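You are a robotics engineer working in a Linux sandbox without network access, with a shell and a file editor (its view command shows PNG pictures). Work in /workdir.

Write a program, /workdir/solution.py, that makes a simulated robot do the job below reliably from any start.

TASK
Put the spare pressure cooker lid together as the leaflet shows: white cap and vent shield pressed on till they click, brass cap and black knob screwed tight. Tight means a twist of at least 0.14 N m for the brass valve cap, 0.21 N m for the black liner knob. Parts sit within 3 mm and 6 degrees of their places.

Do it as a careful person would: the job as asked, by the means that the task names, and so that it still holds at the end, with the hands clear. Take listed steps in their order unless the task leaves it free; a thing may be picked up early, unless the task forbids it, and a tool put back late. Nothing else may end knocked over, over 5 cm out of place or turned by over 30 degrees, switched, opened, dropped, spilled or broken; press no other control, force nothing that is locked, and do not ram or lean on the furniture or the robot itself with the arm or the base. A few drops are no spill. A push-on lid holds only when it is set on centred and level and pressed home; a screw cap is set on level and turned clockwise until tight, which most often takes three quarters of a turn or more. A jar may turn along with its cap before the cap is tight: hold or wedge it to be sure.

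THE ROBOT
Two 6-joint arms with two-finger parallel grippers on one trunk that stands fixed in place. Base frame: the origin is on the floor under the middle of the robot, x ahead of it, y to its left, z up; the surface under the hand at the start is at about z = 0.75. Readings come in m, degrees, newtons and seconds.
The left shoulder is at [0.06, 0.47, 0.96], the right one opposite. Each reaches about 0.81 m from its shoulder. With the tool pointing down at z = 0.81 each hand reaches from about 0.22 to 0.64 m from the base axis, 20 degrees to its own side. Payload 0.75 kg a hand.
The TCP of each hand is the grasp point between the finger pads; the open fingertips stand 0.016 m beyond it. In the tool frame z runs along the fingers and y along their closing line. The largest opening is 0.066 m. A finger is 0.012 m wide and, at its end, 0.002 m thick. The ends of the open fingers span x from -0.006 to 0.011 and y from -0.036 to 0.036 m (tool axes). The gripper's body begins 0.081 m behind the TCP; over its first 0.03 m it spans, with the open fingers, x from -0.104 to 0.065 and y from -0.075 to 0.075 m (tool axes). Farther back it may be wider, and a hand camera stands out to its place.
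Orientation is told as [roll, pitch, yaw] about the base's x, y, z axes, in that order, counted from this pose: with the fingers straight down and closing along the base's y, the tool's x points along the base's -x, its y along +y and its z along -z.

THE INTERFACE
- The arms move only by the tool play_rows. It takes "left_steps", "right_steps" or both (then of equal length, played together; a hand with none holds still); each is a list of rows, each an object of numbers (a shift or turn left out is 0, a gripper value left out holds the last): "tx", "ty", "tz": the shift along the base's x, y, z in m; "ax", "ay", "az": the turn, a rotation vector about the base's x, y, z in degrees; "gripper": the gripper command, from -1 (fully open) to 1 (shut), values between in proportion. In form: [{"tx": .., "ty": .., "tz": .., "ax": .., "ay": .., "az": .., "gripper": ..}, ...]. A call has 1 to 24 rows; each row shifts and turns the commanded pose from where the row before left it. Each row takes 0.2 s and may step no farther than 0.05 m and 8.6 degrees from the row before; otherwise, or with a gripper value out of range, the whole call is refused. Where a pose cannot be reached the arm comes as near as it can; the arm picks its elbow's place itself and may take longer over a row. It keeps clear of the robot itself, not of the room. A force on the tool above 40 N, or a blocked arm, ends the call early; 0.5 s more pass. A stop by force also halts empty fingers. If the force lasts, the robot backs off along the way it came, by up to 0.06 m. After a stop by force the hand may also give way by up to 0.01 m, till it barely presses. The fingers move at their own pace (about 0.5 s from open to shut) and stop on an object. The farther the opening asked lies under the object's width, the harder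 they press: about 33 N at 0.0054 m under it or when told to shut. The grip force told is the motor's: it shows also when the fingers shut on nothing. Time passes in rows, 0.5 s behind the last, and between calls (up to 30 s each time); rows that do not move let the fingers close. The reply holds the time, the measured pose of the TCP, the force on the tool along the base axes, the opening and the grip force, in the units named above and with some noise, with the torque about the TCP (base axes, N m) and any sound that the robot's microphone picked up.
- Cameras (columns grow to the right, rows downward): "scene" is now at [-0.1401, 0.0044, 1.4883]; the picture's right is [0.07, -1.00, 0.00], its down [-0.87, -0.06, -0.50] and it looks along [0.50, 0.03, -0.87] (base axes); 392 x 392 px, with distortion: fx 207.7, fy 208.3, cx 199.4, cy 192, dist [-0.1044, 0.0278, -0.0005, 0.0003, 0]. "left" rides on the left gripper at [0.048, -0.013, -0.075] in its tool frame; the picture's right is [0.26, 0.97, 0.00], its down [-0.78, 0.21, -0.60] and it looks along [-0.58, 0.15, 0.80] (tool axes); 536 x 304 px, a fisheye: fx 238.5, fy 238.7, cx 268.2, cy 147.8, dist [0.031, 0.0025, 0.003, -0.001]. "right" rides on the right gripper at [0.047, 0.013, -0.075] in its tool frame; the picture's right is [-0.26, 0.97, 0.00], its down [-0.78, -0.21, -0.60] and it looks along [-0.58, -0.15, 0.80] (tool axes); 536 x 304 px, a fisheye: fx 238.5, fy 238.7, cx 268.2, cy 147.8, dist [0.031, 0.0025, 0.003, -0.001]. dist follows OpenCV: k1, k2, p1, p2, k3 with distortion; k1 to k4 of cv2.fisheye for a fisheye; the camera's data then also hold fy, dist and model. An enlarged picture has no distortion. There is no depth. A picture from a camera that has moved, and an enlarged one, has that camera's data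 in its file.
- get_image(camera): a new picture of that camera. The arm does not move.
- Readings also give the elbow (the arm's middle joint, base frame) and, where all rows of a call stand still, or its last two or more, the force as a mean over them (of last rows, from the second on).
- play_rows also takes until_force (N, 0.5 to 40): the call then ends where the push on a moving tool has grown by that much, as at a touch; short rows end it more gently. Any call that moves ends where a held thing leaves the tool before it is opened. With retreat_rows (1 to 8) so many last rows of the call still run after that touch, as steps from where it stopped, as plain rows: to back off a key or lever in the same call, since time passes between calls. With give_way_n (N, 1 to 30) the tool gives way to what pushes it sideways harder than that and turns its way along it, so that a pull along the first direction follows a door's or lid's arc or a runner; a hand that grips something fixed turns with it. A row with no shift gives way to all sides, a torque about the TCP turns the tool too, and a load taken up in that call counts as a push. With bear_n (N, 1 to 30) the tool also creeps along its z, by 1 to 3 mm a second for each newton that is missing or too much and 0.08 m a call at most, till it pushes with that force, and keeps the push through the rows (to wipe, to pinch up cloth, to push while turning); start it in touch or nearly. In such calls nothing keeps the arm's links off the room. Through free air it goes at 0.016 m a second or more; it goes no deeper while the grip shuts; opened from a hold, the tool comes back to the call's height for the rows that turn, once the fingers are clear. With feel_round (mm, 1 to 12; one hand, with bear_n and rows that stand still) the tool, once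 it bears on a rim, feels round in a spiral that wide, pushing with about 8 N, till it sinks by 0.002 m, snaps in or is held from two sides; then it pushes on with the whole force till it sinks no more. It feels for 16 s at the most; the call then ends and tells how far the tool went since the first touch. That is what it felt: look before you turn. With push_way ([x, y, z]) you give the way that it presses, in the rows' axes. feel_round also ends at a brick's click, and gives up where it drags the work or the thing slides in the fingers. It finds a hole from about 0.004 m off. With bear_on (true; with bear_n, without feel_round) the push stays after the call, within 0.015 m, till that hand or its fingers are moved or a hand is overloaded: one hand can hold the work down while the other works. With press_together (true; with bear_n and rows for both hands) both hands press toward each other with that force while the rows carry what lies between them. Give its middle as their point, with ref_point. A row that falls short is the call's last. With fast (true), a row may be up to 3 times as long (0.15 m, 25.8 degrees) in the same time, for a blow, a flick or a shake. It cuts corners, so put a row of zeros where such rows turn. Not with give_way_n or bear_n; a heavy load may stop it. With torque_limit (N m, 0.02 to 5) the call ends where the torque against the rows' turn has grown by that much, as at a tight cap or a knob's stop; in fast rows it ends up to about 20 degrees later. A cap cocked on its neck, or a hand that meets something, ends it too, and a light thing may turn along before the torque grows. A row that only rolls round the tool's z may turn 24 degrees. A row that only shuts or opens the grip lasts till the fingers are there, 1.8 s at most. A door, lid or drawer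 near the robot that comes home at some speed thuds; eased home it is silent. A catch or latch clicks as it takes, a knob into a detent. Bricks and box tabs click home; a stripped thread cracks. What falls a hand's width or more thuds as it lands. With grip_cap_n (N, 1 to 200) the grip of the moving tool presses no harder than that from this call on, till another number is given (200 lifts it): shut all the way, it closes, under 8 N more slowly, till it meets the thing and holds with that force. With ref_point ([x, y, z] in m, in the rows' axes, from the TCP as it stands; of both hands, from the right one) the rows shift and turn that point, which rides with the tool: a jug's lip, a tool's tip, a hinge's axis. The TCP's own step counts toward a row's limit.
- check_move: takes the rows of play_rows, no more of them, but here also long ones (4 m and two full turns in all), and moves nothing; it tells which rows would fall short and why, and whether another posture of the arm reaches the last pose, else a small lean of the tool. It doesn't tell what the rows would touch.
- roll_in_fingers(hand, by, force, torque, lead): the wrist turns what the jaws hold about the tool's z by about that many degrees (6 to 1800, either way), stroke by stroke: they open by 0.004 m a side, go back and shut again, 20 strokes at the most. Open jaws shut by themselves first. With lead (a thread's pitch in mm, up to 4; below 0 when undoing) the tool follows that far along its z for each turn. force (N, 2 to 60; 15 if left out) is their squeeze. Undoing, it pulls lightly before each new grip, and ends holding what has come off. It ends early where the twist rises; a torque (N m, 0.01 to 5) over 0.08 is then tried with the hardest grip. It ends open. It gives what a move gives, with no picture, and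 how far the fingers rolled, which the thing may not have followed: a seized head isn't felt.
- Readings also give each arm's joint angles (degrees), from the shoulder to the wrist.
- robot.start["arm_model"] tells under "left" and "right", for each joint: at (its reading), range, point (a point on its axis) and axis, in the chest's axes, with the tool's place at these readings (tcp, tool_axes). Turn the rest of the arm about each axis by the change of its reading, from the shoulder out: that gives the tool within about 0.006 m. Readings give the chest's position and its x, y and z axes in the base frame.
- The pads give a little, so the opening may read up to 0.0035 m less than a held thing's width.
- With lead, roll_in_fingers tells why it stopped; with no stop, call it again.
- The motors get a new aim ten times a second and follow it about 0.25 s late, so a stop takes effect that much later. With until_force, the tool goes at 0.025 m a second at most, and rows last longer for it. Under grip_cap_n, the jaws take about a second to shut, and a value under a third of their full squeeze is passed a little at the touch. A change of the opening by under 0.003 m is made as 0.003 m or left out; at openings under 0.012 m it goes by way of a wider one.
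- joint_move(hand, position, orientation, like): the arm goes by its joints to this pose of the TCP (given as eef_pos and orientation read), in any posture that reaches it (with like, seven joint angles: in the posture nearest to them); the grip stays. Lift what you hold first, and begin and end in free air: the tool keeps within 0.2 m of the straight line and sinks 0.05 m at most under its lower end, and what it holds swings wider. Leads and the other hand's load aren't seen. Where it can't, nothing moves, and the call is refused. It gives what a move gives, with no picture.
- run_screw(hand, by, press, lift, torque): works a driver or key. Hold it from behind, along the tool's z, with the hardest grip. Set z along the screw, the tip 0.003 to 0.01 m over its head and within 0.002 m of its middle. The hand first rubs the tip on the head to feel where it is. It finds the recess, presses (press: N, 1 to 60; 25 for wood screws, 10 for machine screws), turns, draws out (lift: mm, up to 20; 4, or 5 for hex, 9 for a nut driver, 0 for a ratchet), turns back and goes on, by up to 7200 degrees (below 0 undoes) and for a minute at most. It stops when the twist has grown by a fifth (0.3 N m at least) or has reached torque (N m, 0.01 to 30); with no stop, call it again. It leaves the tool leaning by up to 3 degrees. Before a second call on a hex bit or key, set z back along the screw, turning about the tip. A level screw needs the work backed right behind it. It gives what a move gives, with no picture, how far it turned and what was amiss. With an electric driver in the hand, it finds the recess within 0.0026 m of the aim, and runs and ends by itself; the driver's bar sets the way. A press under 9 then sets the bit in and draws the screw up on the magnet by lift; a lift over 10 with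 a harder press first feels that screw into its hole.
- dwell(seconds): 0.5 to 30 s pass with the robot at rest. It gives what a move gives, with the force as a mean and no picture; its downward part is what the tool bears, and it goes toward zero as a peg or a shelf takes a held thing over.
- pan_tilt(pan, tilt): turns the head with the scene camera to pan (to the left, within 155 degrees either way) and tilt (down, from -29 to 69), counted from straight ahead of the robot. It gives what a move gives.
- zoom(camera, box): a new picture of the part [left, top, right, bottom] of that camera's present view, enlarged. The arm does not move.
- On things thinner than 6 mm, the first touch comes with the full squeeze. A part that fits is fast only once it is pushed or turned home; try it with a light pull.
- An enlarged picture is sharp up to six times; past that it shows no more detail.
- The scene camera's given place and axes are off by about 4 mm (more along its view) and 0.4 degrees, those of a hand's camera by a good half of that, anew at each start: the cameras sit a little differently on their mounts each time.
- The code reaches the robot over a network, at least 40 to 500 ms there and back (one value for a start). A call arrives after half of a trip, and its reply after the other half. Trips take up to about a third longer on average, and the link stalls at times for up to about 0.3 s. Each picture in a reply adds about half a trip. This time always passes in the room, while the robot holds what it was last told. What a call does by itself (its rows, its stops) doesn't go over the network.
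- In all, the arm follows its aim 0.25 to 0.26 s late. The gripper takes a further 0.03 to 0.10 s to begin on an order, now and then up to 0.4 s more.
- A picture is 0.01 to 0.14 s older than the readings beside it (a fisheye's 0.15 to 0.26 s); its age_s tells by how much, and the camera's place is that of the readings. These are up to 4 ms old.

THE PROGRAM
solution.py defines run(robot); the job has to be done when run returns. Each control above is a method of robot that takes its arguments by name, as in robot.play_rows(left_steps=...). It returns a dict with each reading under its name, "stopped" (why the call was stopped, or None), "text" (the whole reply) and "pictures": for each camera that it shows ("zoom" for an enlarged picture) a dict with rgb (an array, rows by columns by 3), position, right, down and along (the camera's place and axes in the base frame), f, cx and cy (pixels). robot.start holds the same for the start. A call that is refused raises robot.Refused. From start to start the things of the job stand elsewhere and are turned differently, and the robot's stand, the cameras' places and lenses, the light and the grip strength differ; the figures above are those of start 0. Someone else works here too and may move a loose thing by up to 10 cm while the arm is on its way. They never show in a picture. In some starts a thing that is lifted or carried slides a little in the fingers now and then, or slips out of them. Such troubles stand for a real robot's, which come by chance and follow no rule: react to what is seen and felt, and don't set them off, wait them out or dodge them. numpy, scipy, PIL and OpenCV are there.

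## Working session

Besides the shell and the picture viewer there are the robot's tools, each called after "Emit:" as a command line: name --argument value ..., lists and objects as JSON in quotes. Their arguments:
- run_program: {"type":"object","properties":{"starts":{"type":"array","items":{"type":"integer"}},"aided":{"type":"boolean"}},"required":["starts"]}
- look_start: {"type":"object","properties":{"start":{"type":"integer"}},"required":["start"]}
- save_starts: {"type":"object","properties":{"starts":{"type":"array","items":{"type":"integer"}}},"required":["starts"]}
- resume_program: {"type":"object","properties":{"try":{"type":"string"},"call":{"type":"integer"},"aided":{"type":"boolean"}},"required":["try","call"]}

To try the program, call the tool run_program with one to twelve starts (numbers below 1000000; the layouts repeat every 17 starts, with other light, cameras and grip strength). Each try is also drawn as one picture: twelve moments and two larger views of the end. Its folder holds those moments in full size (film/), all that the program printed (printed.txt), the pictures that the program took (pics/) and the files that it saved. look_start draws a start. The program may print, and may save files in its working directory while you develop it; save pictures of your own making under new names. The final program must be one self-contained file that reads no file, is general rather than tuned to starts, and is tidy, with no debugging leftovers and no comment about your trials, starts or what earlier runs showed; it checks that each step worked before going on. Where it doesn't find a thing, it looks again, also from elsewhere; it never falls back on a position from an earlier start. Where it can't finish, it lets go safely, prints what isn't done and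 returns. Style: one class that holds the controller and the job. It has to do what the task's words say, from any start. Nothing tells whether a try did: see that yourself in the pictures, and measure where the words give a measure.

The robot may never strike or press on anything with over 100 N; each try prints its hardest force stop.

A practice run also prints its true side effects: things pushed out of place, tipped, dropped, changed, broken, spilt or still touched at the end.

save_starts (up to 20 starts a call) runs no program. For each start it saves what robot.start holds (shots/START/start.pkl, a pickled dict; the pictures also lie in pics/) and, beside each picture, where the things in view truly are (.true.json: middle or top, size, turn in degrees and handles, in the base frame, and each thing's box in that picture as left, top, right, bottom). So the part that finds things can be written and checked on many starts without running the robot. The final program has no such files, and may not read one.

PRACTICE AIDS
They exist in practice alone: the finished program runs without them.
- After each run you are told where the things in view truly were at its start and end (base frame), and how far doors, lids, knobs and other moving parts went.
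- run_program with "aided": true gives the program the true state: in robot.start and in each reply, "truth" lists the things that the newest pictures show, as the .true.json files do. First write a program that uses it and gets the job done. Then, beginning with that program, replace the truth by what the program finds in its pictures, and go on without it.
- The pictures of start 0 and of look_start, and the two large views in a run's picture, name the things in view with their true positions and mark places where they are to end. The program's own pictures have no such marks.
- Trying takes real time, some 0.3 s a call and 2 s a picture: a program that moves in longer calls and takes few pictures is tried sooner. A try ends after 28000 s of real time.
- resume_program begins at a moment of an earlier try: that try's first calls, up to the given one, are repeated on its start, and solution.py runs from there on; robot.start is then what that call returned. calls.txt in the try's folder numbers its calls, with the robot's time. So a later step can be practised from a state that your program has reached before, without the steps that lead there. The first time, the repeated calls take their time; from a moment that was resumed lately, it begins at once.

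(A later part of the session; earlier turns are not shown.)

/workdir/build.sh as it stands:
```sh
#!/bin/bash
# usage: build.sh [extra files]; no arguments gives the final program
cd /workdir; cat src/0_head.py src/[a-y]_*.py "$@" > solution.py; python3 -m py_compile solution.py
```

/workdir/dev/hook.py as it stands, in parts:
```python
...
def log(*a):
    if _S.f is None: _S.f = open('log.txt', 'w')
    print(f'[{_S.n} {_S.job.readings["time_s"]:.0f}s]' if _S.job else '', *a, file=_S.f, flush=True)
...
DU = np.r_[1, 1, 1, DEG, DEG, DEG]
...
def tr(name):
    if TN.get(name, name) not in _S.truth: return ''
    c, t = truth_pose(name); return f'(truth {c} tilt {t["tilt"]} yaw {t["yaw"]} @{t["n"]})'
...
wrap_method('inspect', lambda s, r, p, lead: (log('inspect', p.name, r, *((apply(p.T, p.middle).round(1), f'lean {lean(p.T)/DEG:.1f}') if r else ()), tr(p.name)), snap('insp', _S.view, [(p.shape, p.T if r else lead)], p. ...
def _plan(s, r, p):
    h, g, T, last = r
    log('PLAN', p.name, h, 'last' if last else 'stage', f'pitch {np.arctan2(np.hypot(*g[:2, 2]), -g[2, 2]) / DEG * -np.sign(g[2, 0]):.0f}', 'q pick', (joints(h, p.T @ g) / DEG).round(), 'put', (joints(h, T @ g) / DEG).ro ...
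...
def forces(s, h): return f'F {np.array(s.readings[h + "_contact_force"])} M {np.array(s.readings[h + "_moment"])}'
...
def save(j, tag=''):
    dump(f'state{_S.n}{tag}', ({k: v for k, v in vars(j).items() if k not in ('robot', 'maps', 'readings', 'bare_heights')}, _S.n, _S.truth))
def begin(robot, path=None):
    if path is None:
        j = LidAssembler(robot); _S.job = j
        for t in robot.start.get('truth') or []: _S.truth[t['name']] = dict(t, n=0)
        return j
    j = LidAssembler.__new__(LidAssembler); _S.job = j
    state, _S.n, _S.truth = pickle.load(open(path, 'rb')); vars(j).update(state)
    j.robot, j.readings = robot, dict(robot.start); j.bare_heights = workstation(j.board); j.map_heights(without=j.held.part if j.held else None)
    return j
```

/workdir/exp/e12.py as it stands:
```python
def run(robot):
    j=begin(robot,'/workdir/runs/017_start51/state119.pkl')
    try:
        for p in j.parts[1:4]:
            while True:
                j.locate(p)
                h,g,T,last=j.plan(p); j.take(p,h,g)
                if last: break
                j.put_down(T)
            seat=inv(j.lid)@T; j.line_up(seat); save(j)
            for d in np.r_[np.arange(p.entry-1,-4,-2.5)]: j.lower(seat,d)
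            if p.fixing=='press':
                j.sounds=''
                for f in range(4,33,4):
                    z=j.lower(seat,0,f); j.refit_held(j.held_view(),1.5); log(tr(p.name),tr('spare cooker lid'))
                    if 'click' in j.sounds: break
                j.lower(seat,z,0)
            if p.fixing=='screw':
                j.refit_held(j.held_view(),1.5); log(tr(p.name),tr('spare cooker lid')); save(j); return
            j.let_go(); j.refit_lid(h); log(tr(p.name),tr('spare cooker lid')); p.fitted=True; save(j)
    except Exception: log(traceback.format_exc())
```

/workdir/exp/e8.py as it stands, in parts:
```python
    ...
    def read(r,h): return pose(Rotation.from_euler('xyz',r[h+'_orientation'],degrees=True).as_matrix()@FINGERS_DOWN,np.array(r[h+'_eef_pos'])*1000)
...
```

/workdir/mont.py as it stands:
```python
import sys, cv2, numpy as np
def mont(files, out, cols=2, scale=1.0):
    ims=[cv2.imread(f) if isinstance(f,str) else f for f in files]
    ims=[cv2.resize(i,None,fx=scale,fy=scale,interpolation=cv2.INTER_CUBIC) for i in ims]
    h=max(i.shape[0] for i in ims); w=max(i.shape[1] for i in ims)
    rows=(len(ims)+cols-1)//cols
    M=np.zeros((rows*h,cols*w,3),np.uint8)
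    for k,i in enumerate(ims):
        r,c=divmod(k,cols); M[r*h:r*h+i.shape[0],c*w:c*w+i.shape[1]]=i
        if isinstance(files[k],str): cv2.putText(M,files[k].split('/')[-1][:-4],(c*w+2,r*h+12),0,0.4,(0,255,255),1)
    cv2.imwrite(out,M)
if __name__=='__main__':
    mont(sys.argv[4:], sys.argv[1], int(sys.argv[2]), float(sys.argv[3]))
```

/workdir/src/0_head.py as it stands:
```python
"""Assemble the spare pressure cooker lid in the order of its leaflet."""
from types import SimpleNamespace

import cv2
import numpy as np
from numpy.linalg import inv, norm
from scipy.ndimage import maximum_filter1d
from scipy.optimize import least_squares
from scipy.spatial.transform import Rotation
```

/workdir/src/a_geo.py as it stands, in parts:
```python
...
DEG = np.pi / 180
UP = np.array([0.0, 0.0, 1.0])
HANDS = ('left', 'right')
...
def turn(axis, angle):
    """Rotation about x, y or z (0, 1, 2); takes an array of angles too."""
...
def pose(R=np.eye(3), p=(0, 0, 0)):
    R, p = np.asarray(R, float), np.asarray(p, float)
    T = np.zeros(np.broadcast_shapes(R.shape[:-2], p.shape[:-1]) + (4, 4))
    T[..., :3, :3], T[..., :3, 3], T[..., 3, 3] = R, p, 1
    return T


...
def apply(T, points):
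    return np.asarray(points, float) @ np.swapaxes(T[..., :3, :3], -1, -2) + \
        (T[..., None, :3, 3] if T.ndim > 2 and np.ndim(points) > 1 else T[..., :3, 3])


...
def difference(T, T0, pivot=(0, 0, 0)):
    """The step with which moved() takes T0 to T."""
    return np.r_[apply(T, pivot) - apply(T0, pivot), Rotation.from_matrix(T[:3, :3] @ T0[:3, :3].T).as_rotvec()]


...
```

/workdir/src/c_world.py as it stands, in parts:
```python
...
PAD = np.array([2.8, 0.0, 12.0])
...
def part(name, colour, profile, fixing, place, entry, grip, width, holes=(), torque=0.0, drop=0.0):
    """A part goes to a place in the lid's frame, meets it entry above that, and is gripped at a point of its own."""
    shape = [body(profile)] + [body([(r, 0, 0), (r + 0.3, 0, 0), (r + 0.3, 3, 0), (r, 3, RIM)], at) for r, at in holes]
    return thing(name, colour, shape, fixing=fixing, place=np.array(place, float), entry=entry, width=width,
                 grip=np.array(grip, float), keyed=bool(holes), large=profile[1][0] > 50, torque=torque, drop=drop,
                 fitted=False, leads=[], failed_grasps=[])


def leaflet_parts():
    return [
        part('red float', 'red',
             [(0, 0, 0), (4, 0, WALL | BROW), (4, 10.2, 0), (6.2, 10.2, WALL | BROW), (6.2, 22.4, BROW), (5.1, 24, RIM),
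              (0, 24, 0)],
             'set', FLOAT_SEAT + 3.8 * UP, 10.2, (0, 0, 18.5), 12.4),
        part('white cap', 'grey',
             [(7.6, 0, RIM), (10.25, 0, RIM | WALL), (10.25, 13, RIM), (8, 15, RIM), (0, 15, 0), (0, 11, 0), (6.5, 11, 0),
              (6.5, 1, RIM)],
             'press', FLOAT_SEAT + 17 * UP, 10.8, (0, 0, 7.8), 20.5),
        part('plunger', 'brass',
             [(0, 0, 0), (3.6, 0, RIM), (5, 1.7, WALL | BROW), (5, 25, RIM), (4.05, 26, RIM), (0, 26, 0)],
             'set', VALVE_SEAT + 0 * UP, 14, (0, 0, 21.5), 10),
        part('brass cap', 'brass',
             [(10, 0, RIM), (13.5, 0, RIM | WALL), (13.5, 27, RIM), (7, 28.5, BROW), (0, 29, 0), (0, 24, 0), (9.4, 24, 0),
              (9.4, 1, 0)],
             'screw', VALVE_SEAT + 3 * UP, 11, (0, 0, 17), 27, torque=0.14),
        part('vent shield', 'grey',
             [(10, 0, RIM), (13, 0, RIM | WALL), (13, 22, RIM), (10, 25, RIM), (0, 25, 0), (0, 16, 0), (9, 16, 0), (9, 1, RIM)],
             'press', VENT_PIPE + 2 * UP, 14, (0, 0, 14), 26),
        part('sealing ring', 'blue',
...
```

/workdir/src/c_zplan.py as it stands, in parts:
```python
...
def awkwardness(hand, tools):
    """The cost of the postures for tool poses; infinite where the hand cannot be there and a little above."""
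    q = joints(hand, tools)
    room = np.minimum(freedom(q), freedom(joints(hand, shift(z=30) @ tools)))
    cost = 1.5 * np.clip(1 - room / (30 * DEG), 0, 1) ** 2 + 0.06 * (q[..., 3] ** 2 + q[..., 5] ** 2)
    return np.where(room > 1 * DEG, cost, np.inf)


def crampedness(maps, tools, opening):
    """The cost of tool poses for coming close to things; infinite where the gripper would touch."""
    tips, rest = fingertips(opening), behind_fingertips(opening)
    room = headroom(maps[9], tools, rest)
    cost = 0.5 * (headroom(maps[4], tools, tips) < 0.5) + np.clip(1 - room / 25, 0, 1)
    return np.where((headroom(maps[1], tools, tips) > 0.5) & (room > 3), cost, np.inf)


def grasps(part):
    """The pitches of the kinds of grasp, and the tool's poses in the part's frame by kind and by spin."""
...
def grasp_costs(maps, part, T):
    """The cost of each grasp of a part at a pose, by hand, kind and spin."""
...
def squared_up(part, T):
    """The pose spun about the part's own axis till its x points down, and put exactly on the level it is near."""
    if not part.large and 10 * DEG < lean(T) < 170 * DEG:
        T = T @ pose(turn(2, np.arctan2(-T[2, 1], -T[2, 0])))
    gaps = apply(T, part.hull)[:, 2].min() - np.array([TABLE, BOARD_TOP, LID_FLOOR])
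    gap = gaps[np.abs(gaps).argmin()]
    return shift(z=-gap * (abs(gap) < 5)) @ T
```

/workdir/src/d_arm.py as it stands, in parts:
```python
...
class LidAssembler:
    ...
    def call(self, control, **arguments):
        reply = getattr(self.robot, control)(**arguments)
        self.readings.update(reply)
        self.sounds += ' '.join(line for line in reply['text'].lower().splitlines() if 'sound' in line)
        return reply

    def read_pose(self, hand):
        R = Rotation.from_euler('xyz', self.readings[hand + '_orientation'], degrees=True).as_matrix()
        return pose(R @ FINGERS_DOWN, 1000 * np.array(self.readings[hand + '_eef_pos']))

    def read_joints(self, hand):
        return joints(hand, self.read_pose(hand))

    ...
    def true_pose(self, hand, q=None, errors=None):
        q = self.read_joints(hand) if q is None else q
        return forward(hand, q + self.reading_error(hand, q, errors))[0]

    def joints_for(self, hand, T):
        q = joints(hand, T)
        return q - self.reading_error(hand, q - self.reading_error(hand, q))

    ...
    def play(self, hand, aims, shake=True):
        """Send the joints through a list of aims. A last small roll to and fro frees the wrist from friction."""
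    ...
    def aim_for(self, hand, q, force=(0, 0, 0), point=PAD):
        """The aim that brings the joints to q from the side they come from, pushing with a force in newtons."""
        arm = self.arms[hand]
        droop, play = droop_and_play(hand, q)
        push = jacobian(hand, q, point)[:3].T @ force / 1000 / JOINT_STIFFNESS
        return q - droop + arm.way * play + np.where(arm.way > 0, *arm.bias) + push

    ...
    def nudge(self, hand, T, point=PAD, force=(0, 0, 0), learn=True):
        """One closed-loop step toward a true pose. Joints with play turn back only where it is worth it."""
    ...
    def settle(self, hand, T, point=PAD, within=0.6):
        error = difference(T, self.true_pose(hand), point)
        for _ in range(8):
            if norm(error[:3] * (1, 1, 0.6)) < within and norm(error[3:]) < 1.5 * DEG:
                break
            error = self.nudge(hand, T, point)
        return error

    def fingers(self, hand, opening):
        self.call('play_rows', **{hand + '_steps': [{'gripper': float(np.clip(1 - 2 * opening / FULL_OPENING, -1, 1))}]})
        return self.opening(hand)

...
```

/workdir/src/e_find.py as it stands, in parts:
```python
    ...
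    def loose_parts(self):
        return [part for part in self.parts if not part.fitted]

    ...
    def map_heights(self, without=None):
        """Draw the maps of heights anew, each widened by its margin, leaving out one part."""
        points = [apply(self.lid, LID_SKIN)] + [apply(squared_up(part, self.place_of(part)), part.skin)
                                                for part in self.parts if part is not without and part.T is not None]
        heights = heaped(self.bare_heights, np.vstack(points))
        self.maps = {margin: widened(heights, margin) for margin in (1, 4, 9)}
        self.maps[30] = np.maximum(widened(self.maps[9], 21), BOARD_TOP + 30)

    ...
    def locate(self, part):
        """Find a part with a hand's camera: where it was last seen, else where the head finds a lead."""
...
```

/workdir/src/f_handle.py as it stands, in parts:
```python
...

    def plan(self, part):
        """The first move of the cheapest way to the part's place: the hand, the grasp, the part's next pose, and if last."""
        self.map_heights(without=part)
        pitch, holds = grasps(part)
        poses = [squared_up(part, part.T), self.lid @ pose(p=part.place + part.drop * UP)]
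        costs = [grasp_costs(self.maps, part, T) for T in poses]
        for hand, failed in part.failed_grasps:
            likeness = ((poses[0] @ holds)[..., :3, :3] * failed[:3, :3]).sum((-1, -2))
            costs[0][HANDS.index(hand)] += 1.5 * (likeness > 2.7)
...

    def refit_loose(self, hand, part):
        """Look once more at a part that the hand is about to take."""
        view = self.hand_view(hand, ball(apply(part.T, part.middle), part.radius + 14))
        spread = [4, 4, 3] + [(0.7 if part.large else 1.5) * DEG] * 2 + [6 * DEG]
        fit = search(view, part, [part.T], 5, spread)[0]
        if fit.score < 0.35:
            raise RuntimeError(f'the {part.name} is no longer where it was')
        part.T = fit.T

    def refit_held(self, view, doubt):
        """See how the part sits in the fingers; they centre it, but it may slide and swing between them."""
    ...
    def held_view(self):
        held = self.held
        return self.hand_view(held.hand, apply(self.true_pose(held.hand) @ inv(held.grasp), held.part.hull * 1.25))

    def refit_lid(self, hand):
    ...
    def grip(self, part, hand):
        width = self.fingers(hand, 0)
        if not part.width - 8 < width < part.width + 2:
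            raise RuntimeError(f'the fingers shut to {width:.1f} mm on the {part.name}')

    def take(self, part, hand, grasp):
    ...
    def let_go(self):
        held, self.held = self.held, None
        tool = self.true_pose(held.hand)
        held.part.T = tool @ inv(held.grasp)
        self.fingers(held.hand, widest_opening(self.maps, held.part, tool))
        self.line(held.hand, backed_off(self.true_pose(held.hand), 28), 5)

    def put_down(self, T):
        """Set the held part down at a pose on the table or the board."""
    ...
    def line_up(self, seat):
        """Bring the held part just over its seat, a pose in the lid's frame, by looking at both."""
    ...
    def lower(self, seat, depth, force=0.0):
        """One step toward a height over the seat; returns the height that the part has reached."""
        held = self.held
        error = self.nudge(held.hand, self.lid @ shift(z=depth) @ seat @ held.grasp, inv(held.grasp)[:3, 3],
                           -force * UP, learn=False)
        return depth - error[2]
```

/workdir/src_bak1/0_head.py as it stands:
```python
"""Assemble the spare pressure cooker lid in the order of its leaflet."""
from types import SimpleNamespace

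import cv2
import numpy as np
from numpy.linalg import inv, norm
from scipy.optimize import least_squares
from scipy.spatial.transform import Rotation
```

Emit:
resume_program --try "017_start51" --call 119 --aided true

```text
start 51: the program ran to its end; ended at 299 s after 46 calls; force stops 0; side effects: relid float cap is still touched; picture: runs/018_start51/film.png
truly, at the start (base frame, m): red float middle [0.37, 0.121, 0.762], turned -53.0 degrees; safety valve plunger middle [0.347, -0.219, 0.763], turned -154.0 degrees; blue sealing ring middle [0.603, 0.408, 0.772], turned 79.0 degrees; aluminum liner plate middle [0.648, -0.308, 0.771], turned -8.0 degrees; white float cap middle [0.395, 0.038, 0.769], turned 148.0 degrees; brass valve cap middle [0.456, -0.164, 0.776], turned 66.0 degrees; vent shield middle [0.347, -0.237, 0.762], turned 35.0 degrees; black liner knob middle [0.366, -0.382, 0.76], turned -46.0 degrees; spare cooker lid middle [0.538, 0.03, 0.797], turned -90.0 degrees; green prep board middle [0.563, 0.03, 0.762], turned -90.0 degrees
truly, at the end (base frame, m): red float middle [0.566, -0.021, 0.813], turned -80.0 degrees; safety valve plunger middle [0.347, -0.219, 0.763], turned -154.0 degrees; blue sealing ring middle [0.603, 0.408, 0.772], turned 79.0 degrees; aluminum liner plate middle [0.648, -0.308, 0.771], turned -9.0 degrees; white float cap middle [0.563, -0.025, 0.824], turned 162.0 degrees; brass valve cap middle [0.456, -0.164, 0.776], turned 66.0 degrees; vent shield middle [0.347, -0.237, 0.762], turned 35.0 degrees; black liner knob middle [0.366, -0.382, 0.76], turned -46.0 degrees; spare cooker lid middle [0.541, 0.028, 0.797], turned -94.0 degrees; green prep board middle [0.563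, 0.03, 0.762], turned -90.0 degrees; cooker lid leaflet middle [0.838, 0.03, 0.883], turned -90.0 degrees; tray divider middle [0.373, 0.791, 0.788], turned -90.0 degrees; tray divider middle [0.338, 0.791, 0.788], turned -90.0 degrees
```

```bash
cd /workdir/runs/018_start51 && cut -c1-200 log.txt; python3 ../../mont.py /workdir/tmp/m.png 4 0.6 $(ls v*held.jpg v*lid.jpg | sort | tail -12)
```

```text
[121 240s] inspect white cap True [398.1  36.9 770.4] lean 0.5 (truth [395.  38. 769.] tilt 0 yaw 148.0 @121)
[121 240s] PLAN white cap right last pitch 35 q pick [ 64.  49.  74. -40.  36.  70.] put [41. 54. 53.  4. 38. -7.] [570.5 -17.  813.8] lean 0.2 az 34 yaw 22.6
[122 242s]  fingers 36.5 -> 37.0 F 0.1
[124 246s]  loose [ 0.25 -0.17  0.19  0.04 -0.07  0.01]
[126 249s]  loose [-0.15 -0.2   0.15 -0.   -0.11  0.01]
[127 250s]  settle 1x [ 0.08 -0.94 -1.48 -0.15 -0.01  0.1 ]
[128 252s]  settle 0x [ 0.08 -0.22  0.1  -0.   -0.17  0.05]
[129 254s]  fingers 0.0 -> 14.7 F 32.2
[131 256s]  held 0.28 [-0.44  0.07  0.16 -0.01  0.23  0.02]
[133 261s]  held 0.74 [-0.12 -0.04  0.4  -0.22 -0.25  0.15]
[134 261s]  lidfit 0.62 [ 0.17 -0.    0.07 -0.07 -0.08 -0.09]
[137 267s]  settle 2x [-0.12  0.32  0.61  0.09  0.02  0.32]
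[138 267s]  held 0.77 [ 0.11  0.03 -0.19  0.11 -0.02 -0.08]
[139 267s]  lidfit 0.63 [-0.08  0.22  0.19  0.11  0.22  0.29]
[147 279s]  settle 8x [ 0.4   0.3   0.87  0.1  -0.52 -0.09]
[148 281s]  lower to 9.8 push 0 -> 9.5 [ 1.1 -0.3  9.5  0.3 -0.1 -0.1] F [0.4 0.6 1.3] M [ 0.09 -0.01  0.01]
[149 282s]  lower to 7.3 push 0 -> 8.3 [ 1.1 -0.2  8.3  0.1 -0.  -0.3] F [-9.3 -8.5  3.2] M [ 0.14 -0.09 -0.04]
[150 284s]  lower to 4.8 push 0 -> 5.3 [ 1.2  0.3  5.3  0.1 -0.3 -0.2] F [0.5 0.3 2.7] M [-0.09  0.13 -0.01]
[151 285s]  lower to 2.3 push 0 -> 4.2 [ 0.7  0.5  4.2  0.1 -0.1 -0. ] F [-6.3 -4.7  3.5] M [-0.01  0.08 -0.02]
[152 287s]  lower to -0.2 push 0 -> 4.3 [ 1.2  0.9  4.3  0.  -0.5 -0.2] F [-3.3 -2.2  5.6] M [-0.18  0.17  0.03]
[153 288s]  lower to -2.7 push 0 -> 4.1 [ 1.7  1.4  4.1  0.1 -0.7 -0.4] F [-0.7 -0.6  6.6] M [-0.21  0.18  0.04]
[154 290s] TEXT play_rows heard: snap
[154 290s]  lower to 0.0 push 4 -> 2.8 [ 0.4  0.2  2.8 -0.1 -0.2 -0.2] F [ 4.   4.7 10.4] M [-0.18  0.13  0.01]
[155 290s]  held 0.79 [-0.   -0.01 -0.01 -0.01  0.03  0.01]
[155 290s] (truth [568. -16. 823.] tilt 0 yaw 170.0 @155) (truth [538.  30. 797.] tilt 0 yaw -90.0 @155)
[156 292s]  lower to 0.0 push 8 -> 2.8 [ 0.3 -0.   2.8 -0.2 -0.1 -0.1] F [-2.  -1.  12.6] M [ 0.2  -0.23 -0.02]
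[157 292s]  held 0.78 [-0.01 -0.    0.01 -0.01  0.01  0.01]
[157 292s] (truth [568. -16. 823.] tilt 0 yaw 170.0 @157) (truth [538.  30. 797.] tilt 0 yaw -90.0 @157)
[158 293s]  lower to 0.0 push 12 -> 2.6 [-0.7 -1.2  2.6 -0.6  0.2 -0.1] F [-2.8 -1.4 14.8] M [ 0.34 -0.28 -0.07]
[159 293s]  held 0.76 [-0.1   0.   -0.01 -0.06 -1.28  0.04]
[159 293s] (truth [567. -17. 823.] tilt 1 yaw 170.0 @159) (truth [538.  30. 797.] tilt 0 yaw -90.0 @159)
[160 295s]  lower to 0.0 push 16 -> 2.4 [-1.4 -2.3  2.4 -0.7  0.  -0.1] F [ 4.3  5.5 19.1] M [0.06 0.06 0.02]
[161 295s]  held 0.82 [-0.36 -0.01 -0.09 -0.14 -4.09  0.08]
[161 295s] (truth [567. -17. 823.] tilt 4 yaw 169.0 @161) (truth [538.  30. 797.] tilt 0 yaw -90.0 @161)
[162 297s]  lower to 0.0 push 20 -> 1.9 [-3.6 -4.2  1.9 -0.5 -0.3  0. ] F [-6.1 -4.  21.6] M [ 0.37 -0.27 -0.02]
[163 297s]  held 0.79 [ -1.34  -0.07  -0.55   0.06 -12.34   0.  ]
[163 297s] (truth [565. -19. 823.] tilt 12 yaw 166.0 @163) (truth [538.  30. 797.] tilt 0 yaw -90.0 @163)
[164 299s]  lower to 0.0 push 24 -> 0.2 [ -6.8 -11.2   0.2   1.5  -2.7  -0.5] F [ 8.   6.7 24.5] M [ 0.21 -0.36 -0.04]
[165 299s] Traceback (most recent call last):
  File "solution.py", line 1462, in run
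    z=j.lower(seat,0,f); j.refit_held(j.held_view(),1.5); log(tr(p.name),tr('spare cooker lid'))
                         ~~~~~~~~~~~~^^^^^^^^^^^^^^^^^^^
  File "solution.py", line 1396, in new
    r = old(self, *a, **k)
  File "solution.py", line 1273, in refit_held
    raise RuntimeError(f'the {part.name} does not show between the fingers')
RuntimeError: the white cap does not show between the fingers
```

View /workdir/tmp/m.png

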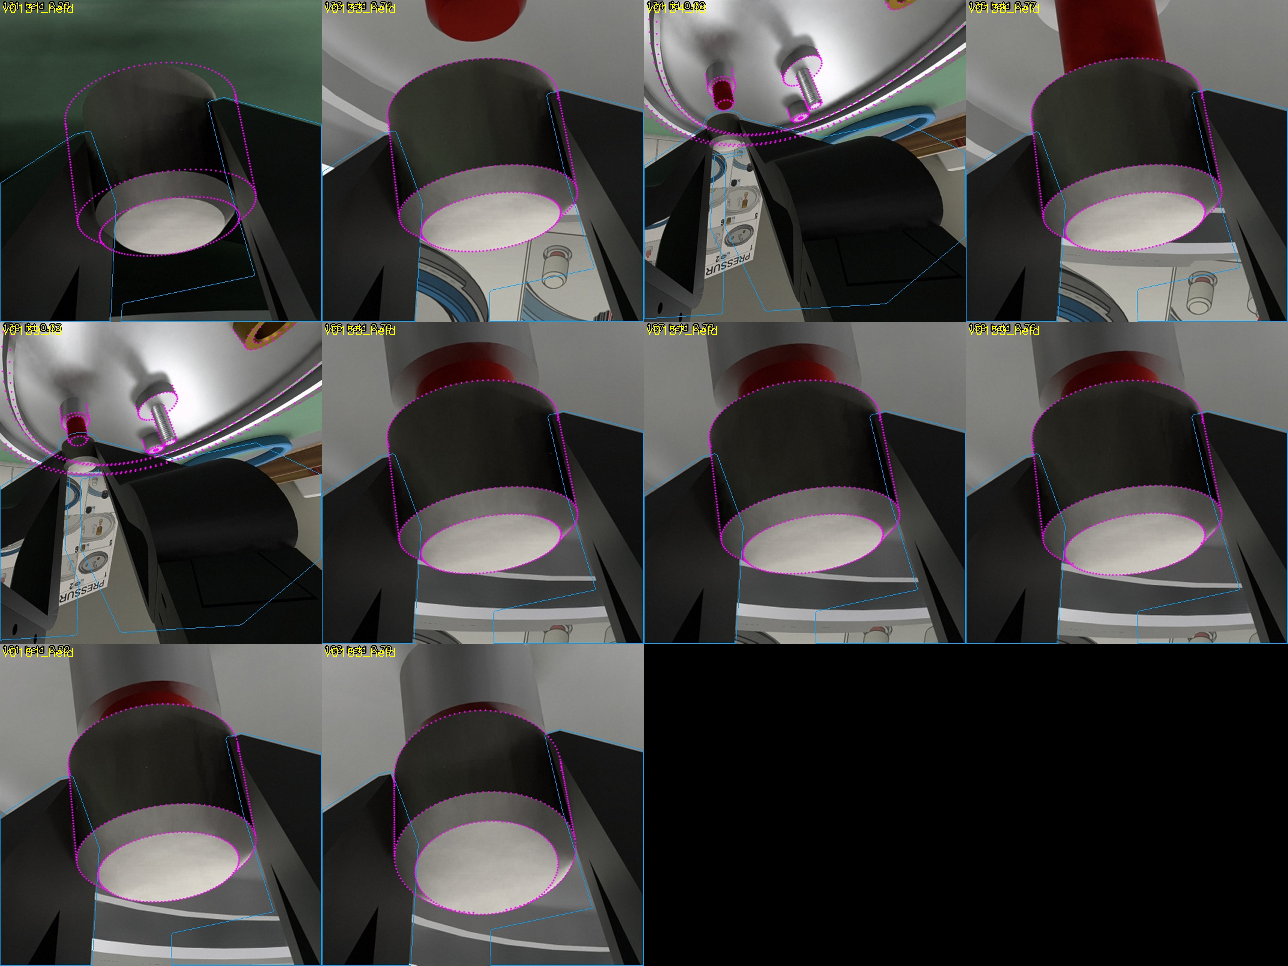

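```bash
cd /workdir && python3 - <<'E'
s=open('src/d_arm.py').read()
s=s.replace("if 'sound' in line)","if 'heard' in line)")
open('src/d_arm.py','w').write(s)
s=open('src/c_world.py').read()
s=s.replace("FLOAT_SEAT + 3.8 * UP, 10.2","FLOAT_SEAT + 3.3 * UP, 10.7").replace("FLOAT_SEAT + 17 * UP, 10.8","FLOAT_SEAT + 19.5 * UP, 8")
open('src/c_world.py','w').write(s)
s=open('dev/hook.py').read()
s=s.replace("    j.robot, j.readings = robot","""    for p, q in zip(j.parts, leaflet_parts()):
        vars(p).update({k: v for k, v in vars(q).items() if k not in vars(p) or k not in ('T', 'fitted', 'leads', 'failed_grasps')})
    j.robot, j.readings = robot""")
open('dev/hook.py','w').write(s)
s=open('exp/e12.py').read()
s=s.replace("if 'click' in j.sounds: break","if 'snap' in j.sounds or 'click' in j.sounds: break")
open('exp/e12.py','w').write(s)
E
./build.sh dev/hook.py exp/e12.py
```

```text
(no output)
```

Emit:
resume_program --try "017_start51" --call 119 --aided true

```text
start 51: the program ran to its end; ended at 310 s after 45 calls; force stops 0; side effects: none; picture: runs/019_start51/film.png
truly, at the start (base frame, m): red float middle [0.37, 0.121, 0.762], turned -53.0 degrees; safety valve plunger middle [0.347, -0.219, 0.763], turned -154.0 degrees; blue sealing ring middle [0.603, 0.408, 0.772], turned 79.0 degrees; aluminum liner plate middle [0.648, -0.308, 0.771], turned -8.0 degrees; white float cap middle [0.395, 0.038, 0.769], turned 148.0 degrees; brass valve cap middle [0.456, -0.164, 0.776], turned 66.0 degrees; vent shield middle [0.347, -0.237, 0.762], turned 35.0 degrees; black liner knob middle [0.366, -0.382, 0.76], turned -46.0 degrees; spare cooker lid middle [0.538, 0.03, 0.797], turned -90.0 degrees; green prep board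 middle [0.563, 0.03, 0.762], turned -90.0 degrees
truly, at the end (base frame, m): safety valve plunger middle [0.347, -0.219, 0.763], turned -154.0 degrees; blue sealing ring middle [0.603, 0.408, 0.772], turned 79.0 degrees; aluminum liner plate middle [0.648, -0.308, 0.771], turned -9.0 degrees; brass valve cap middle [0.456, -0.164, 0.776], turned 66.0 degrees; vent shield middle [0.347, -0.237, 0.762], turned 35.0 degrees; black liner knob middle [0.366, -0.382, 0.76], turned -46.0 degrees; spare cooker lid middle [0.538, 0.03, 0.797], turned -90.0 degrees; green prep board middle [0.563, 0.03, 0.762], turned -90.0 degrees; tray divider middle [0.373, 0.791, 0.788], turned -90.0 degrees; tray divider middle [0.338, 0.791, 0.788], turned -90.0 degrees
```

```bash
cd /workdir/runs/019_start51 && sed -n '/lower/,$p' log.txt | cut -c1-200; ls *.pkl
```

```text
[147 279s]  lower to 7.0 push 0 -> 9.6 [ 1.  -0.2  9.6  0.  -0.2 -0.1] F [-1.2 -0.5  0.8] M [ 0.06  0.   -0.02]
[148 281s]  lower to 4.5 push 0 -> 5.1 [-0.  -0.6  5.1  0.1 -0.  -0.3] F [-3.4 -2.3  1.7] M [ 0.17 -0.09 -0.02]
[149 282s]  lower to 2.0 push 0 -> 3.3 [-0.1 -0.4  3.3  0.1 -0.2 -0.1] F [-1.8 -1.9  1.9] M [-0.11  0.06  0.02]
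[150 284s]  lower to -0.5 push 0 -> 1.7 [ 0.3  0.   1.7  0.  -0.1  0. ] F [-5.3 -3.7  1.8] M [-0.16  0.11  0.01]
[151 285s]  lower to -3.0 push 0 -> 1.7 [ 0.7  0.6  1.7  0.1 -0.  -0.1] F [-13.   -9.7   4.3] M [ 0.14 -0.08  0.01]
[152 286s]  lower to 0.0 push 4 -> 1.3 [ 0.5  0.1  1.3 -0.2 -0.1 -0.1] F [3.7 3.  8.3] M [ 0.12  0.04 -0.04]
[153 286s]  held 0.81 [-0.   -0.   -0.03  0.   -0.06 -0.  ]
[153 286s] (truth [569. -16. 824.] tilt 0 yaw 169.0 @153) (truth [538.  30. 797.] tilt 0 yaw -90.0 @153)
[154 288s] TEXT play_rows heard: snap
[154 288s]  lower to 0.0 push 8 -> 0.2 [-0.2 -0.7  0.2 -0.6 -0.2  0. ] F [ 6.3  4.6 11.5] M [ 0.1  -0.12 -0.04]
[155 288s]  held 0.75 [-0.01  0.    0.03 -0.03  0.04  0.02]
[155 288s] (truth [568. -16. 823.] tilt 0 yaw 170.0 @155) (truth [538.  30. 797.] tilt 0 yaw -90.0 @155)
[156 290s]  lower to 0.2 push 0 -> 0.2 [ 0.6  0.   0.2 -0.  -0.1 -0.3] F [6.7 5.9 5.5] M [-0.22  0.16 -0.01]
[157 292s]  fingers 36.5 -> 36.2 F 0.1
[159 295s]  lidfit 0.60 [-0.05 -0.25 -0.05 -0.16 -0.05  0.05]
[159 295s] (truth [568. -16. 823.] tilt 0 yaw 169.0 @159) (truth [538.  30. 797.] tilt 0 yaw -90.0 @159)
[164 310s] inspect plunger True [ 350.  -221.2  764.1] lean 0.2 (truth [ 347. -219.  763.] tilt 0 yaw -154.0 @164)
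[164 310s] Traceback (most recent call last):
  File "solution.py", line 1456, in run
    h,g,T,last=j.plan(p); j.take(p,h,g)
               ~~~~~~^^^
  File "solution.py", line 1396, in new
    r = old(self, *a, **k)
  File "solution.py", line 1246, in plan
    raise RuntimeError(f'no hand can bring the {part.name} to its place')
RuntimeError: no hand can bring the plunger to its place

state146.pkl
state159.pkl
```

```bash
cd /workdir && python3 - <<'E'
s=open('src/f_handle.py').read()
a=s.index("    def plan(self, part):"); b=s.index("    def refit_loose")
s=s[:a]+'''    def plan(self, part, aside=False):
        """The first move on the cheapest way to the part's place, if need be by way of a stage; None if there is no way."""
        self.map_heights(without=part)
        pitch, holds = grasps(part)
        poses = [squared_up(part, part.T), self.lid @ pose(p=part.place + part.drop * UP)]
        costs = [grasp_costs(self.maps, part, T) for T in poses]
        for hand, failed in part.failed_grasps:
            likeness = ((poses[0] @ holds)[..., :3, :3] * failed[:3, :3]).sum((-1, -2))
            costs[0][HANDS.index(hand)] += 1.5 * (likeness > 2.7)
        costs[1] += np.where(pitch > -1 * DEG, ((pitch - 25 * DEG) / (30 * DEG)) ** 2, 0.7 if part.large else np.inf)[:, None]

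        def brief(cost):
            return cost if part.keyed else cost.min(-1, keepdims=True)

        if aside or not (brief(costs[0]) + brief(costs[1])).min() < 1.5:
            stages = self.stages(part)
            poses += stages
            costs += [grasp_costs(self.maps, part, T) for T in stages]
        table = np.array([brief(cost).ravel() for cost in costs])
        onward = np.array([1.5 + (row + table).min(1) for row in table])
        to_go = np.where(np.arange(len(poses)) == 1, 0, np.inf)
        for _ in range(3):
            to_go[2:] = (onward[2:] + to_go).min(1, initial=np.inf)
        to_go[1] = np.inf if aside else 0
        goal = int(np.argmin(onward[0] + to_go))
        if not np.isfinite(onward[0, goal] + to_go[goal]):
            return None
        side, kind, spin = np.unravel_index(np.argmin(table[0] + table[goal]), brief(costs[0]).shape)
        spins = (spin, spin) if part.keyed else (costs[0][side, kind].argmin(), costs[goal][side, kind].argmin())
        grasp = pose(inv(part.T[:3, :3]) @ poses[0][:3, :3]) @ holds[kind, spins[0]]
        return SimpleNamespace(hand=HANDS[side], grasp=grasp, last=goal == 1,
                               goal=poses[goal] @ holds[kind, spins[1]] @ inv(grasp))

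    def in_the_way(self, part, gap):
        """The nearest other loose part, if it comes closer to a part than a gap."""
        outline_of = {other.name: apply(other.T, other.hull)[:, :2] for other in self.loose_parts() if other.T is not None}
        own = outline_of.pop(part.name)
        gaps = {name: norm(points[:, None] - own, axis=2).min() for name, points in outline_of.items()}
        name = min(gaps, key=gaps.get, default=None)
        return next((other for other in self.parts if other.name == name and gaps[name] < gap), None)

    def fetch(self, part):
        """Get a part into a hand that can fit it, moving what is in its way and gripping it anew as needed."""
        for _ in range(7):
            self.locate(part)
            move, moving = self.plan(part), part
            other = self.in_the_way(part, 5 if move else 50)
            if other and (not move or part.radius < other.radius < 50):
                self.locate(other)
                aside = self.plan(other, aside=True)
                move, moving = (aside, other) if aside else (move, part)
            if not move:
                break
            self.take(moving, move.hand, move.grasp)
            if move.last:
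                return inv(self.lid) @ move.goal
            self.put_down(move.goal)
        raise RuntimeError(f'no hand can bring the {part.name} to its place')

'''+s[b:]
open('src/f_handle.py','w').write(s)
s=open('dev/hook.py').read()
s=s.replace("def _plan(s, r, p):\n    h, g, T, last = r","def _plan(s, r, p, **k):\n    if r is None: return log('PLAN none', p.name)\n    h, g, T, last = r.hand, r.grasp, r.goal, r.last")
open('dev/hook.py','w').write(s)
E
cat > exp/e12.py <<'E'
def run(robot):
    j=begin(robot,'/workdir/runs/019_start51/state159.pkl')
    try:
        for p in j.parts[2:4]:
            seat=j.fetch(p); j.line_up(seat); save(j); h=j.held.hand
            for d in np.r_[np.arange(p.entry-1,-6,-2.5)]: j.lower(seat,d)
            if p.fixing=='screw':
                j.refit_held(j.held_view(),1.5); log(tr(p.name),tr('spare cooker lid')); save(j); return
            j.let_go(); j.refit_lid(h); log(tr(p.name),tr('spare cooker lid')); p.fitted=True; save(j)
    except Exception: log(traceback.format_exc())
E
./build.sh dev/hook.py exp/e12.py; cat runs/019_start51/calls.txt | sed -n '1,3p;118,122p;158,162p'
```

```text
1 0.9 s joint_move
2 6.3 s play_rows
3 8.2 s play_rows
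118 235.7 s play_rows
119 235.8 s zoom
120 239.9 s play_rows
121 240.1 s zoom
122 241.7 s play_rows
158 294.6 s play_rows
159 294.7 s zoom
160 300.2 s play_rows
161 300.3 s zoom
162 306.2 s play_rows
```

Emit:
resume_program --try "019_start51" --call 159 --aided true

```text
start 51: the program ran to its end; ended at 483 s after 110 calls; force stops 0; side effects: relid valve cap is still touched; picture: runs/020_start51/film.png
truly, at the start (base frame, m): red float middle [0.37, 0.121, 0.762], turned -53.0 degrees; safety valve plunger middle [0.347, -0.219, 0.763], turned -154.0 degrees; blue sealing ring middle [0.603, 0.408, 0.772], turned 79.0 degrees; aluminum liner plate middle [0.648, -0.308, 0.771], turned -8.0 degrees; white float cap middle [0.395, 0.038, 0.769], turned 148.0 degrees; brass valve cap middle [0.456, -0.164, 0.776], turned 66.0 degrees; vent shield middle [0.347, -0.237, 0.762], turned 35.0 degrees; black liner knob middle [0.366, -0.382, 0.76], turned -46.0 degrees; spare cooker lid middle [0.538, 0.03, 0.797], turned -90.0 degrees; green prep board middle [0.563, 0.03, 0.762], turned -90.0 degrees
truly, at the end (base frame, m): red float middle [0.569, -0.015, 0.811], turned -77.0 degrees; blue sealing ring middle [0.603, 0.408, 0.772], turned 79.0 degrees; aluminum liner plate middle [0.648, -0.308, 0.771], turned -9.0 degrees; white float cap middle [0.569, -0.015, 0.823], turned 169.0 degrees; brass valve cap middle [0.486, 0.03, 0.821], turned 21.0 degrees; vent shield middle [0.317, -0.18, 0.763], turned 30.0 degrees; black liner knob middle [0.366, -0.382, 0.76], turned -46.0 degrees; spare cooker lid middle [0.538, 0.03, 0.797], turned -90.0 degrees; green prep board middle [0.563, 0.03, 0.762], turned -90.0 degrees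; cooker lid leaflet middle [0.838, 0.03, 0.883], turned -90.0 degrees; tray divider middle [0.373, 0.791, 0.788], turned -90.0 degrees; tray divider middle [0.338, 0.791, 0.788], turned -90.0 degrees
```

```bash
cd /workdir/runs/020_start51 && cat log.txt | cut -c1-200; ls *.pkl
```

```text
[164 310s] inspect plunger True [ 349.9 -220.5  764.4] lean 0.3 (truth [ 347. -219.  763.] tilt 0 yaw -154.0 @164)
[164 310s] PLAN plunger right last pitch 40 q pick [ 53.  44.  85. -23.  84. 152.] put [ 43.  49.  65.  36.  36. -56.] [488.5  28.8 797.2] lean 0.3 az 36 yaw 165.2
[169 322s] inspect vent shield True [ 348.9 -236.9  764.5] lean 179.7 (truth [ 347. -237.  762.] tilt 180 yaw 35.0 @169)
[169 322s] PLAN vent shield right stage pitch -135 q pick [  16.   33.  118.   59.   54. -144.] put [ 66.  45.  92. -36.  77. -34.] [ 313.8 -169.2  763. ] lean 90.0 az -60 yaw -150.0
[170 325s]  fingers 42.0 -> 42.3 F 0.0
[172 329s]  loose [ 0.82  0.14  0.67 -0.06 -0.09  0.  ]
[174 331s]  loose [ 0.07  0.3   0.07 -0.02 -0.06  0.01]
[177 336s]  settle 3x [-0.7  -0.22 -0.5   0.16  0.11  0.28]
[180 341s]  settle 2x [ 0.22 -0.09  0.26  0.21 -0.02 -0.47]
[181 342s]  fingers 0.0 -> 24.5 F 32.1
[183 344s]  held 0.70 [ 0.59  0.02 -0.55  0.14  0.04 -0.14]
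[186 353s]  held 0.68 [ 0.01  0.01 -0.03 -0.03 -0.01  0.03]
[187 355s]  settle 0x [ 0.09  0.68  0.16  0.03 -0.25  0.44]
[190 360s]  fingers 42.0 -> 41.5 F 0.0
[194 369s] inspect plunger True [ 349.  -217.5  764. ] lean 0.1 (truth [ 347. -219.  763.] tilt 0 yaw -154.0 @194)
[194 369s] PLAN plunger right last pitch 30 q pick [  26.   30.  111.   38.   52. -129.] put [49. 51. 58.  3. 41. -6.] [488.5  28.8 797.2] lean 0.3 az 36 yaw -74.8
[195 371s]  fingers 26.0 -> 25.5 F 0.0
[197 374s]  loose [ 0.49 -0.95  0.9  -0.77 -0.39 -0.03]
[199 376s]  loose [-0.36  0.31  0.15  0.31  0.13  0.02]
[200 378s]  settle 1x [ 1.31  0.05 -0.03  0.18 -0.18 -0.11]
[201 380s]  settle 0x [ 0.22  0.41 -0.41  0.04 -0.17  0.03]
[202 381s]  fingers 0.0 -> 8.8 F 32.2
[204 383s]  held 0.70 [ 0.38 -0.05 -0.15 -0.57 -0.05  0.33]
[207 390s]  held 0.73 [ 0.18 -0.03 -0.07  0.2   0.2  -0.12]
[208 390s]  lidfit 0.59 [ 0.61  0.2  -0.47 -0.33 -0.2  -0.08]
[212 397s]  settle 3x [ 0.32  0.25  0.58  0.13 -0.2  -0.02]
[213 397s]  held 0.69 [ 0.14  0.01 -0.17 -0.01  0.01  0.01]
[214 397s]  lidfit 0.57 [-0.17  0.24  0.16 -0.02  0.03 -0.01]
[220 407s]  settle 6x [-0.   -0.3  -0.33 -0.13  0.01  0.17]
[221 408s]  lower to 13.0 push 0 -> 11.8 [-0.7  0.  11.8 -0.1  0.2  0. ] F [-5.8 -6.9  1.6] M [ 0.12 -0.15 -0.01]
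[222 410s]  lower to 10.5 push 0 -> 9.2 [-0.6 -0.6  9.2 -0.3  0.3 -0.1] F [-5.3 -5.5  1.5] M [ 0.04 -0.06  0.02]
[223 411s]  lower to 8.0 push 0 -> 6.9 [-0.   0.2  6.9 -0.   0.1 -0.2] F [-4.3 -4.7  1.7] M [ 0.04 -0.05  0.01]
[224 413s]  lower to 5.5 push 0 -> 4.6 [-0.3 -0.   4.6 -0.3 -0.   0.1] F [-4.3 -4.3  1.1] M [ 0.09 -0.16 -0.01]
[225 414s]  lower to 3.0 push 0 -> 2.9 [ 0.   0.1  2.9 -0.3 -0.  -0. ] F [-2.3 -3.4  1.7] M [-0.01 -0.05  0.  ]
[226 416s]  lower to 0.5 push 0 -> 1.8 [ 0.2  0.2  1.8 -0.  -0.  -0.2] F [ 1.  -0.2  5.5] M [-0.22  0.21 -0.04]
[227 417s]  lower to -2.0 push 0 -> 1.7 [ 0.7  0.6  1.7  0.2 -0.1 -0.1] F [-2.2 -2.6  8.7] M [-0.2   0.13  0.  ]
[228 419s]  lower to -4.5 push 0 -> 2.1 [ 0.7  0.6  2.1  0.2 -0.2 -0.1] F [-10.9 -12.5   7.7] M [ 0.08 -0.08 -0.02]
[229 421s]  fingers 26.0 -> 25.5 F 0.0
[231 423s]  lidfit 0.57 [ 0.08 -0.11  0.21  0.07 -0.03 -0.02]
[231 423s] (truth [486.  30. 811.] tilt 0 yaw 132.0 @231) (truth [538.  30. 797.] tilt 0 yaw -90.0 @231)
[233 428s] inspect brass cap True [ 458.6 -165.4  777.9] lean 0.3 (truth [ 456. -164.  776.] tilt 0 yaw 66.0 @233)
[233 428s] PLAN brass cap right last pitch 30 q pick [ 26.  38.  92.  40.  47. -99.] put [49. 52. 57.  2. 42. -5.] [489.   29.3 799.9] lean 0.4 az 89 yaw -44.9
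[234 430s]  fingers 43.0 -> 42.5 F 0.2
[237 437s]  loose [-0.17  2.28  0.66  0.13 -0.5  -0.  ]
[239 440s]  loose [ 0.07 -0.34 -0.03 -0.14 -0.04 -0.01]
[240 442s]  settle 1x [-0.21 -0.46 -1.73 -0.33  0.29  0.54]
[246 451s]  settle 5x [-0.06  0.51  0.15  0.41 -0.16  0.14]
[247 452s]  fingers 0.0 -> 26.0 F 31.9
[249 454s]  held 0.58 [ 0.14  0.   -1.3   0.49 -1.51 -0.26]
[251 460s]  held 0.52 [ 0.05 -0.05  0.17 -0.02  0.07  0.01]
[252 460s]  lidfit 0.54 [ 0.32  0.39 -0.18  0.03 -0.18 -0.01]
[256 467s]  settle 3x [-0.04  0.97 -0.28  0.01 -0.19  0.26]
[257 467s]  held 0.50 [-0.01 -0.07  0.79 -0.22  1.35  0.12]
[258 467s]  lidfit 0.53 [-0.24 -0.19 -0.02  0.03  0.16  0.32]
[261 472s]  settle 3x [ 0.05 -0.1  -0.09 -0.19 -0.1   0.07]
[262 474s]  lower to 10.0 push 0 -> 9.4 [-0.2 -0.1  9.4  0.   0.2 -0.1] F [-4.  -4.4  2.3] M [-0.08  0.05 -0.02]
[263 475s]  lower to 7.5 push 0 -> 7.6 [-0.2 -0.6  7.6 -0.2  0.2  0.3] F [-1.1 -2.1  6.6] M [-0.36  0.08  0.  ]
[264 476s]  lower to 5.0 push 0 -> 7.4 [ 0.1 -0.3  7.4  0.1  0.1  0.2] F [ 0.1 -0.2 10.9] M [-0.34  0.08  0.01]
[265 478s]  lower to 2.5 push 0 -> 7.5 [ 0.1 -0.1  7.5  0.1  0.2  0. ] F [-6.  -5.7  9.3] M [-0.21  0.14 -0.05]
[266 479s]  lower to 0.0 push 0 -> 7.3 [ 0.3  0.2  7.3  0.3 -0.  -0.2] F [-3.  -2.9 14.4] M [-0.32  0.09 -0.05]
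[267 481s]  lower to -2.5 push 0 -> 7.0 [ 0.7  0.6  7.   0.4 -0.2 -0. ] F [-3.6 -4.8 15.3] M [-0.28  0.14  0.02]
[268 482s]  lower to -5.0 push 0 -> 6.8 [ 1.   1.1  6.8  0.6 -0.1 -0.3] F [-12.9 -14.6  14.3] M [-0.01 -0.12 -0.02]
[269 482s]  held 0.51 [ 0.23  0.08 -1.65  0.46 -0.98 -0.25]
[269 482s] (truth [486.  30. 821.] tilt 0 yaw 21.0 @269) (truth [538.  30. 797.] tilt 0 yaw -90.0 @269)
state220.pkl
state231.pkl
state261.pkl
state269.pkl
```

```bash
cd /workdir/runs/020_start51 && python3 ../../mont.py /workdir/tmp/m.png 4 0.6 v0183_held.jpg v0204_held.jpg v0213_held.jpg v0231_lid.jpg v0239_loose.jpg v0249_held.jpg v0257_held.jpg v0269_held.jpg
```

```text
(no output)
```

View /workdir/tmp/m.png

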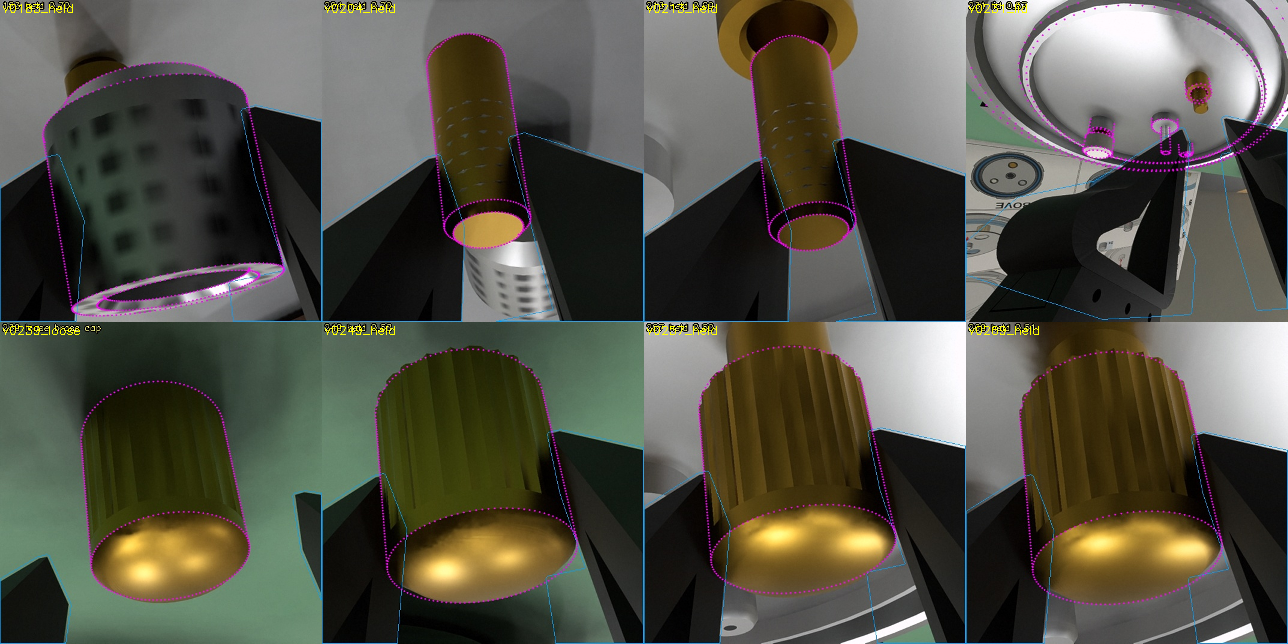

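```bash
cd /workdir && sed -i "s/'set', VALVE_SEAT + 0 \* UP, 14,/'set', VALVE_SEAT + 2 * UP, 12,/" src/c_world.py && cat > exp/e13.py <<'E'
def lag(j,h):
    return (j.arms[h].aim-j.read_joints(h))/DEG
def run(robot):
    j=begin(robot,'/workdir/runs/020_start51/state269.pkl')
    try:
        held=j.held; h=held.hand; p=held.part; arm=j.arms[h]
        T=j.true_pose(h)@inv(held.grasp); seat=inv(j.lid)@T
        z=seat[2,3]; yaw0=np.arctan2(seat[1,0],seat[0,0])
        def tool(spin,z): return j.lid@pose(turn(2,yaw0+spin),np.r_[p.place[:2],z])@held.grasp
        spins=np.arange(-180,181,5)*DEG
        tools=np.array([tool(s,z) for s in spins])
        c=awkwardness(h,tools)+crampedness(j.maps,tools,p.width+12)
        log([(int(round(s/DEG)),round(x,1)) for s,x in zip(spins,c) if np.isfinite(x)])
        def sweep(a,b,force):
            n=int(abs(b-a)/(2.5*DEG))+1; before=j.read_joints(h); aims=[]
            last=j.joints_for(h,tool(a,z))
            for s in np.linspace(a,b,n+1)[1:]:
                q=j.joints_for(h,tool(s,z)); arm.way=np.where(np.abs(q-last)>0.02*DEG,np.sign(q-last),arm.way); last=q
                aims.append(j.aim_for(h,q,-force*UP))
            j.play(h,aims,shake=False)
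        s=0
        for k in range(6):
            while s>-44*DEG:
                sweep(s,s-15*DEG,4); s-=15*DEG
                e=difference(j.true_pose(h),tool(s,z),PAD)/DU; z+=0.5*e[2]
                M=np.array(j.readings[h+'_moment']); v=j.held_view()
                log(f'spin {s/DEG:.0f} z {z:.1f}',e.round(1),'lag',lag(j,h).round(1),forces(j,h),f'M6 {M@j.read_pose(h)[:3,2]:.2f}',tr(p.name),tr('spare cooker lid')[:45])
                if abs(lag(j,h)[5])>1.8: log('TIGHT'); save(j); return
            j.nudge(h,tool(s,z),learn=False)
            j.fingers(h,p.width+12); sweep(s,45*DEG,0); s=45*DEG; j.refit_lid(h)
            j.settle(h,tool(s,z)); j.grip(p,h); save(j)
    except Exception: log(traceback.format_exc())
E
./build.sh dev/hook.py exp/e13.py
```

```text
(no output)
```

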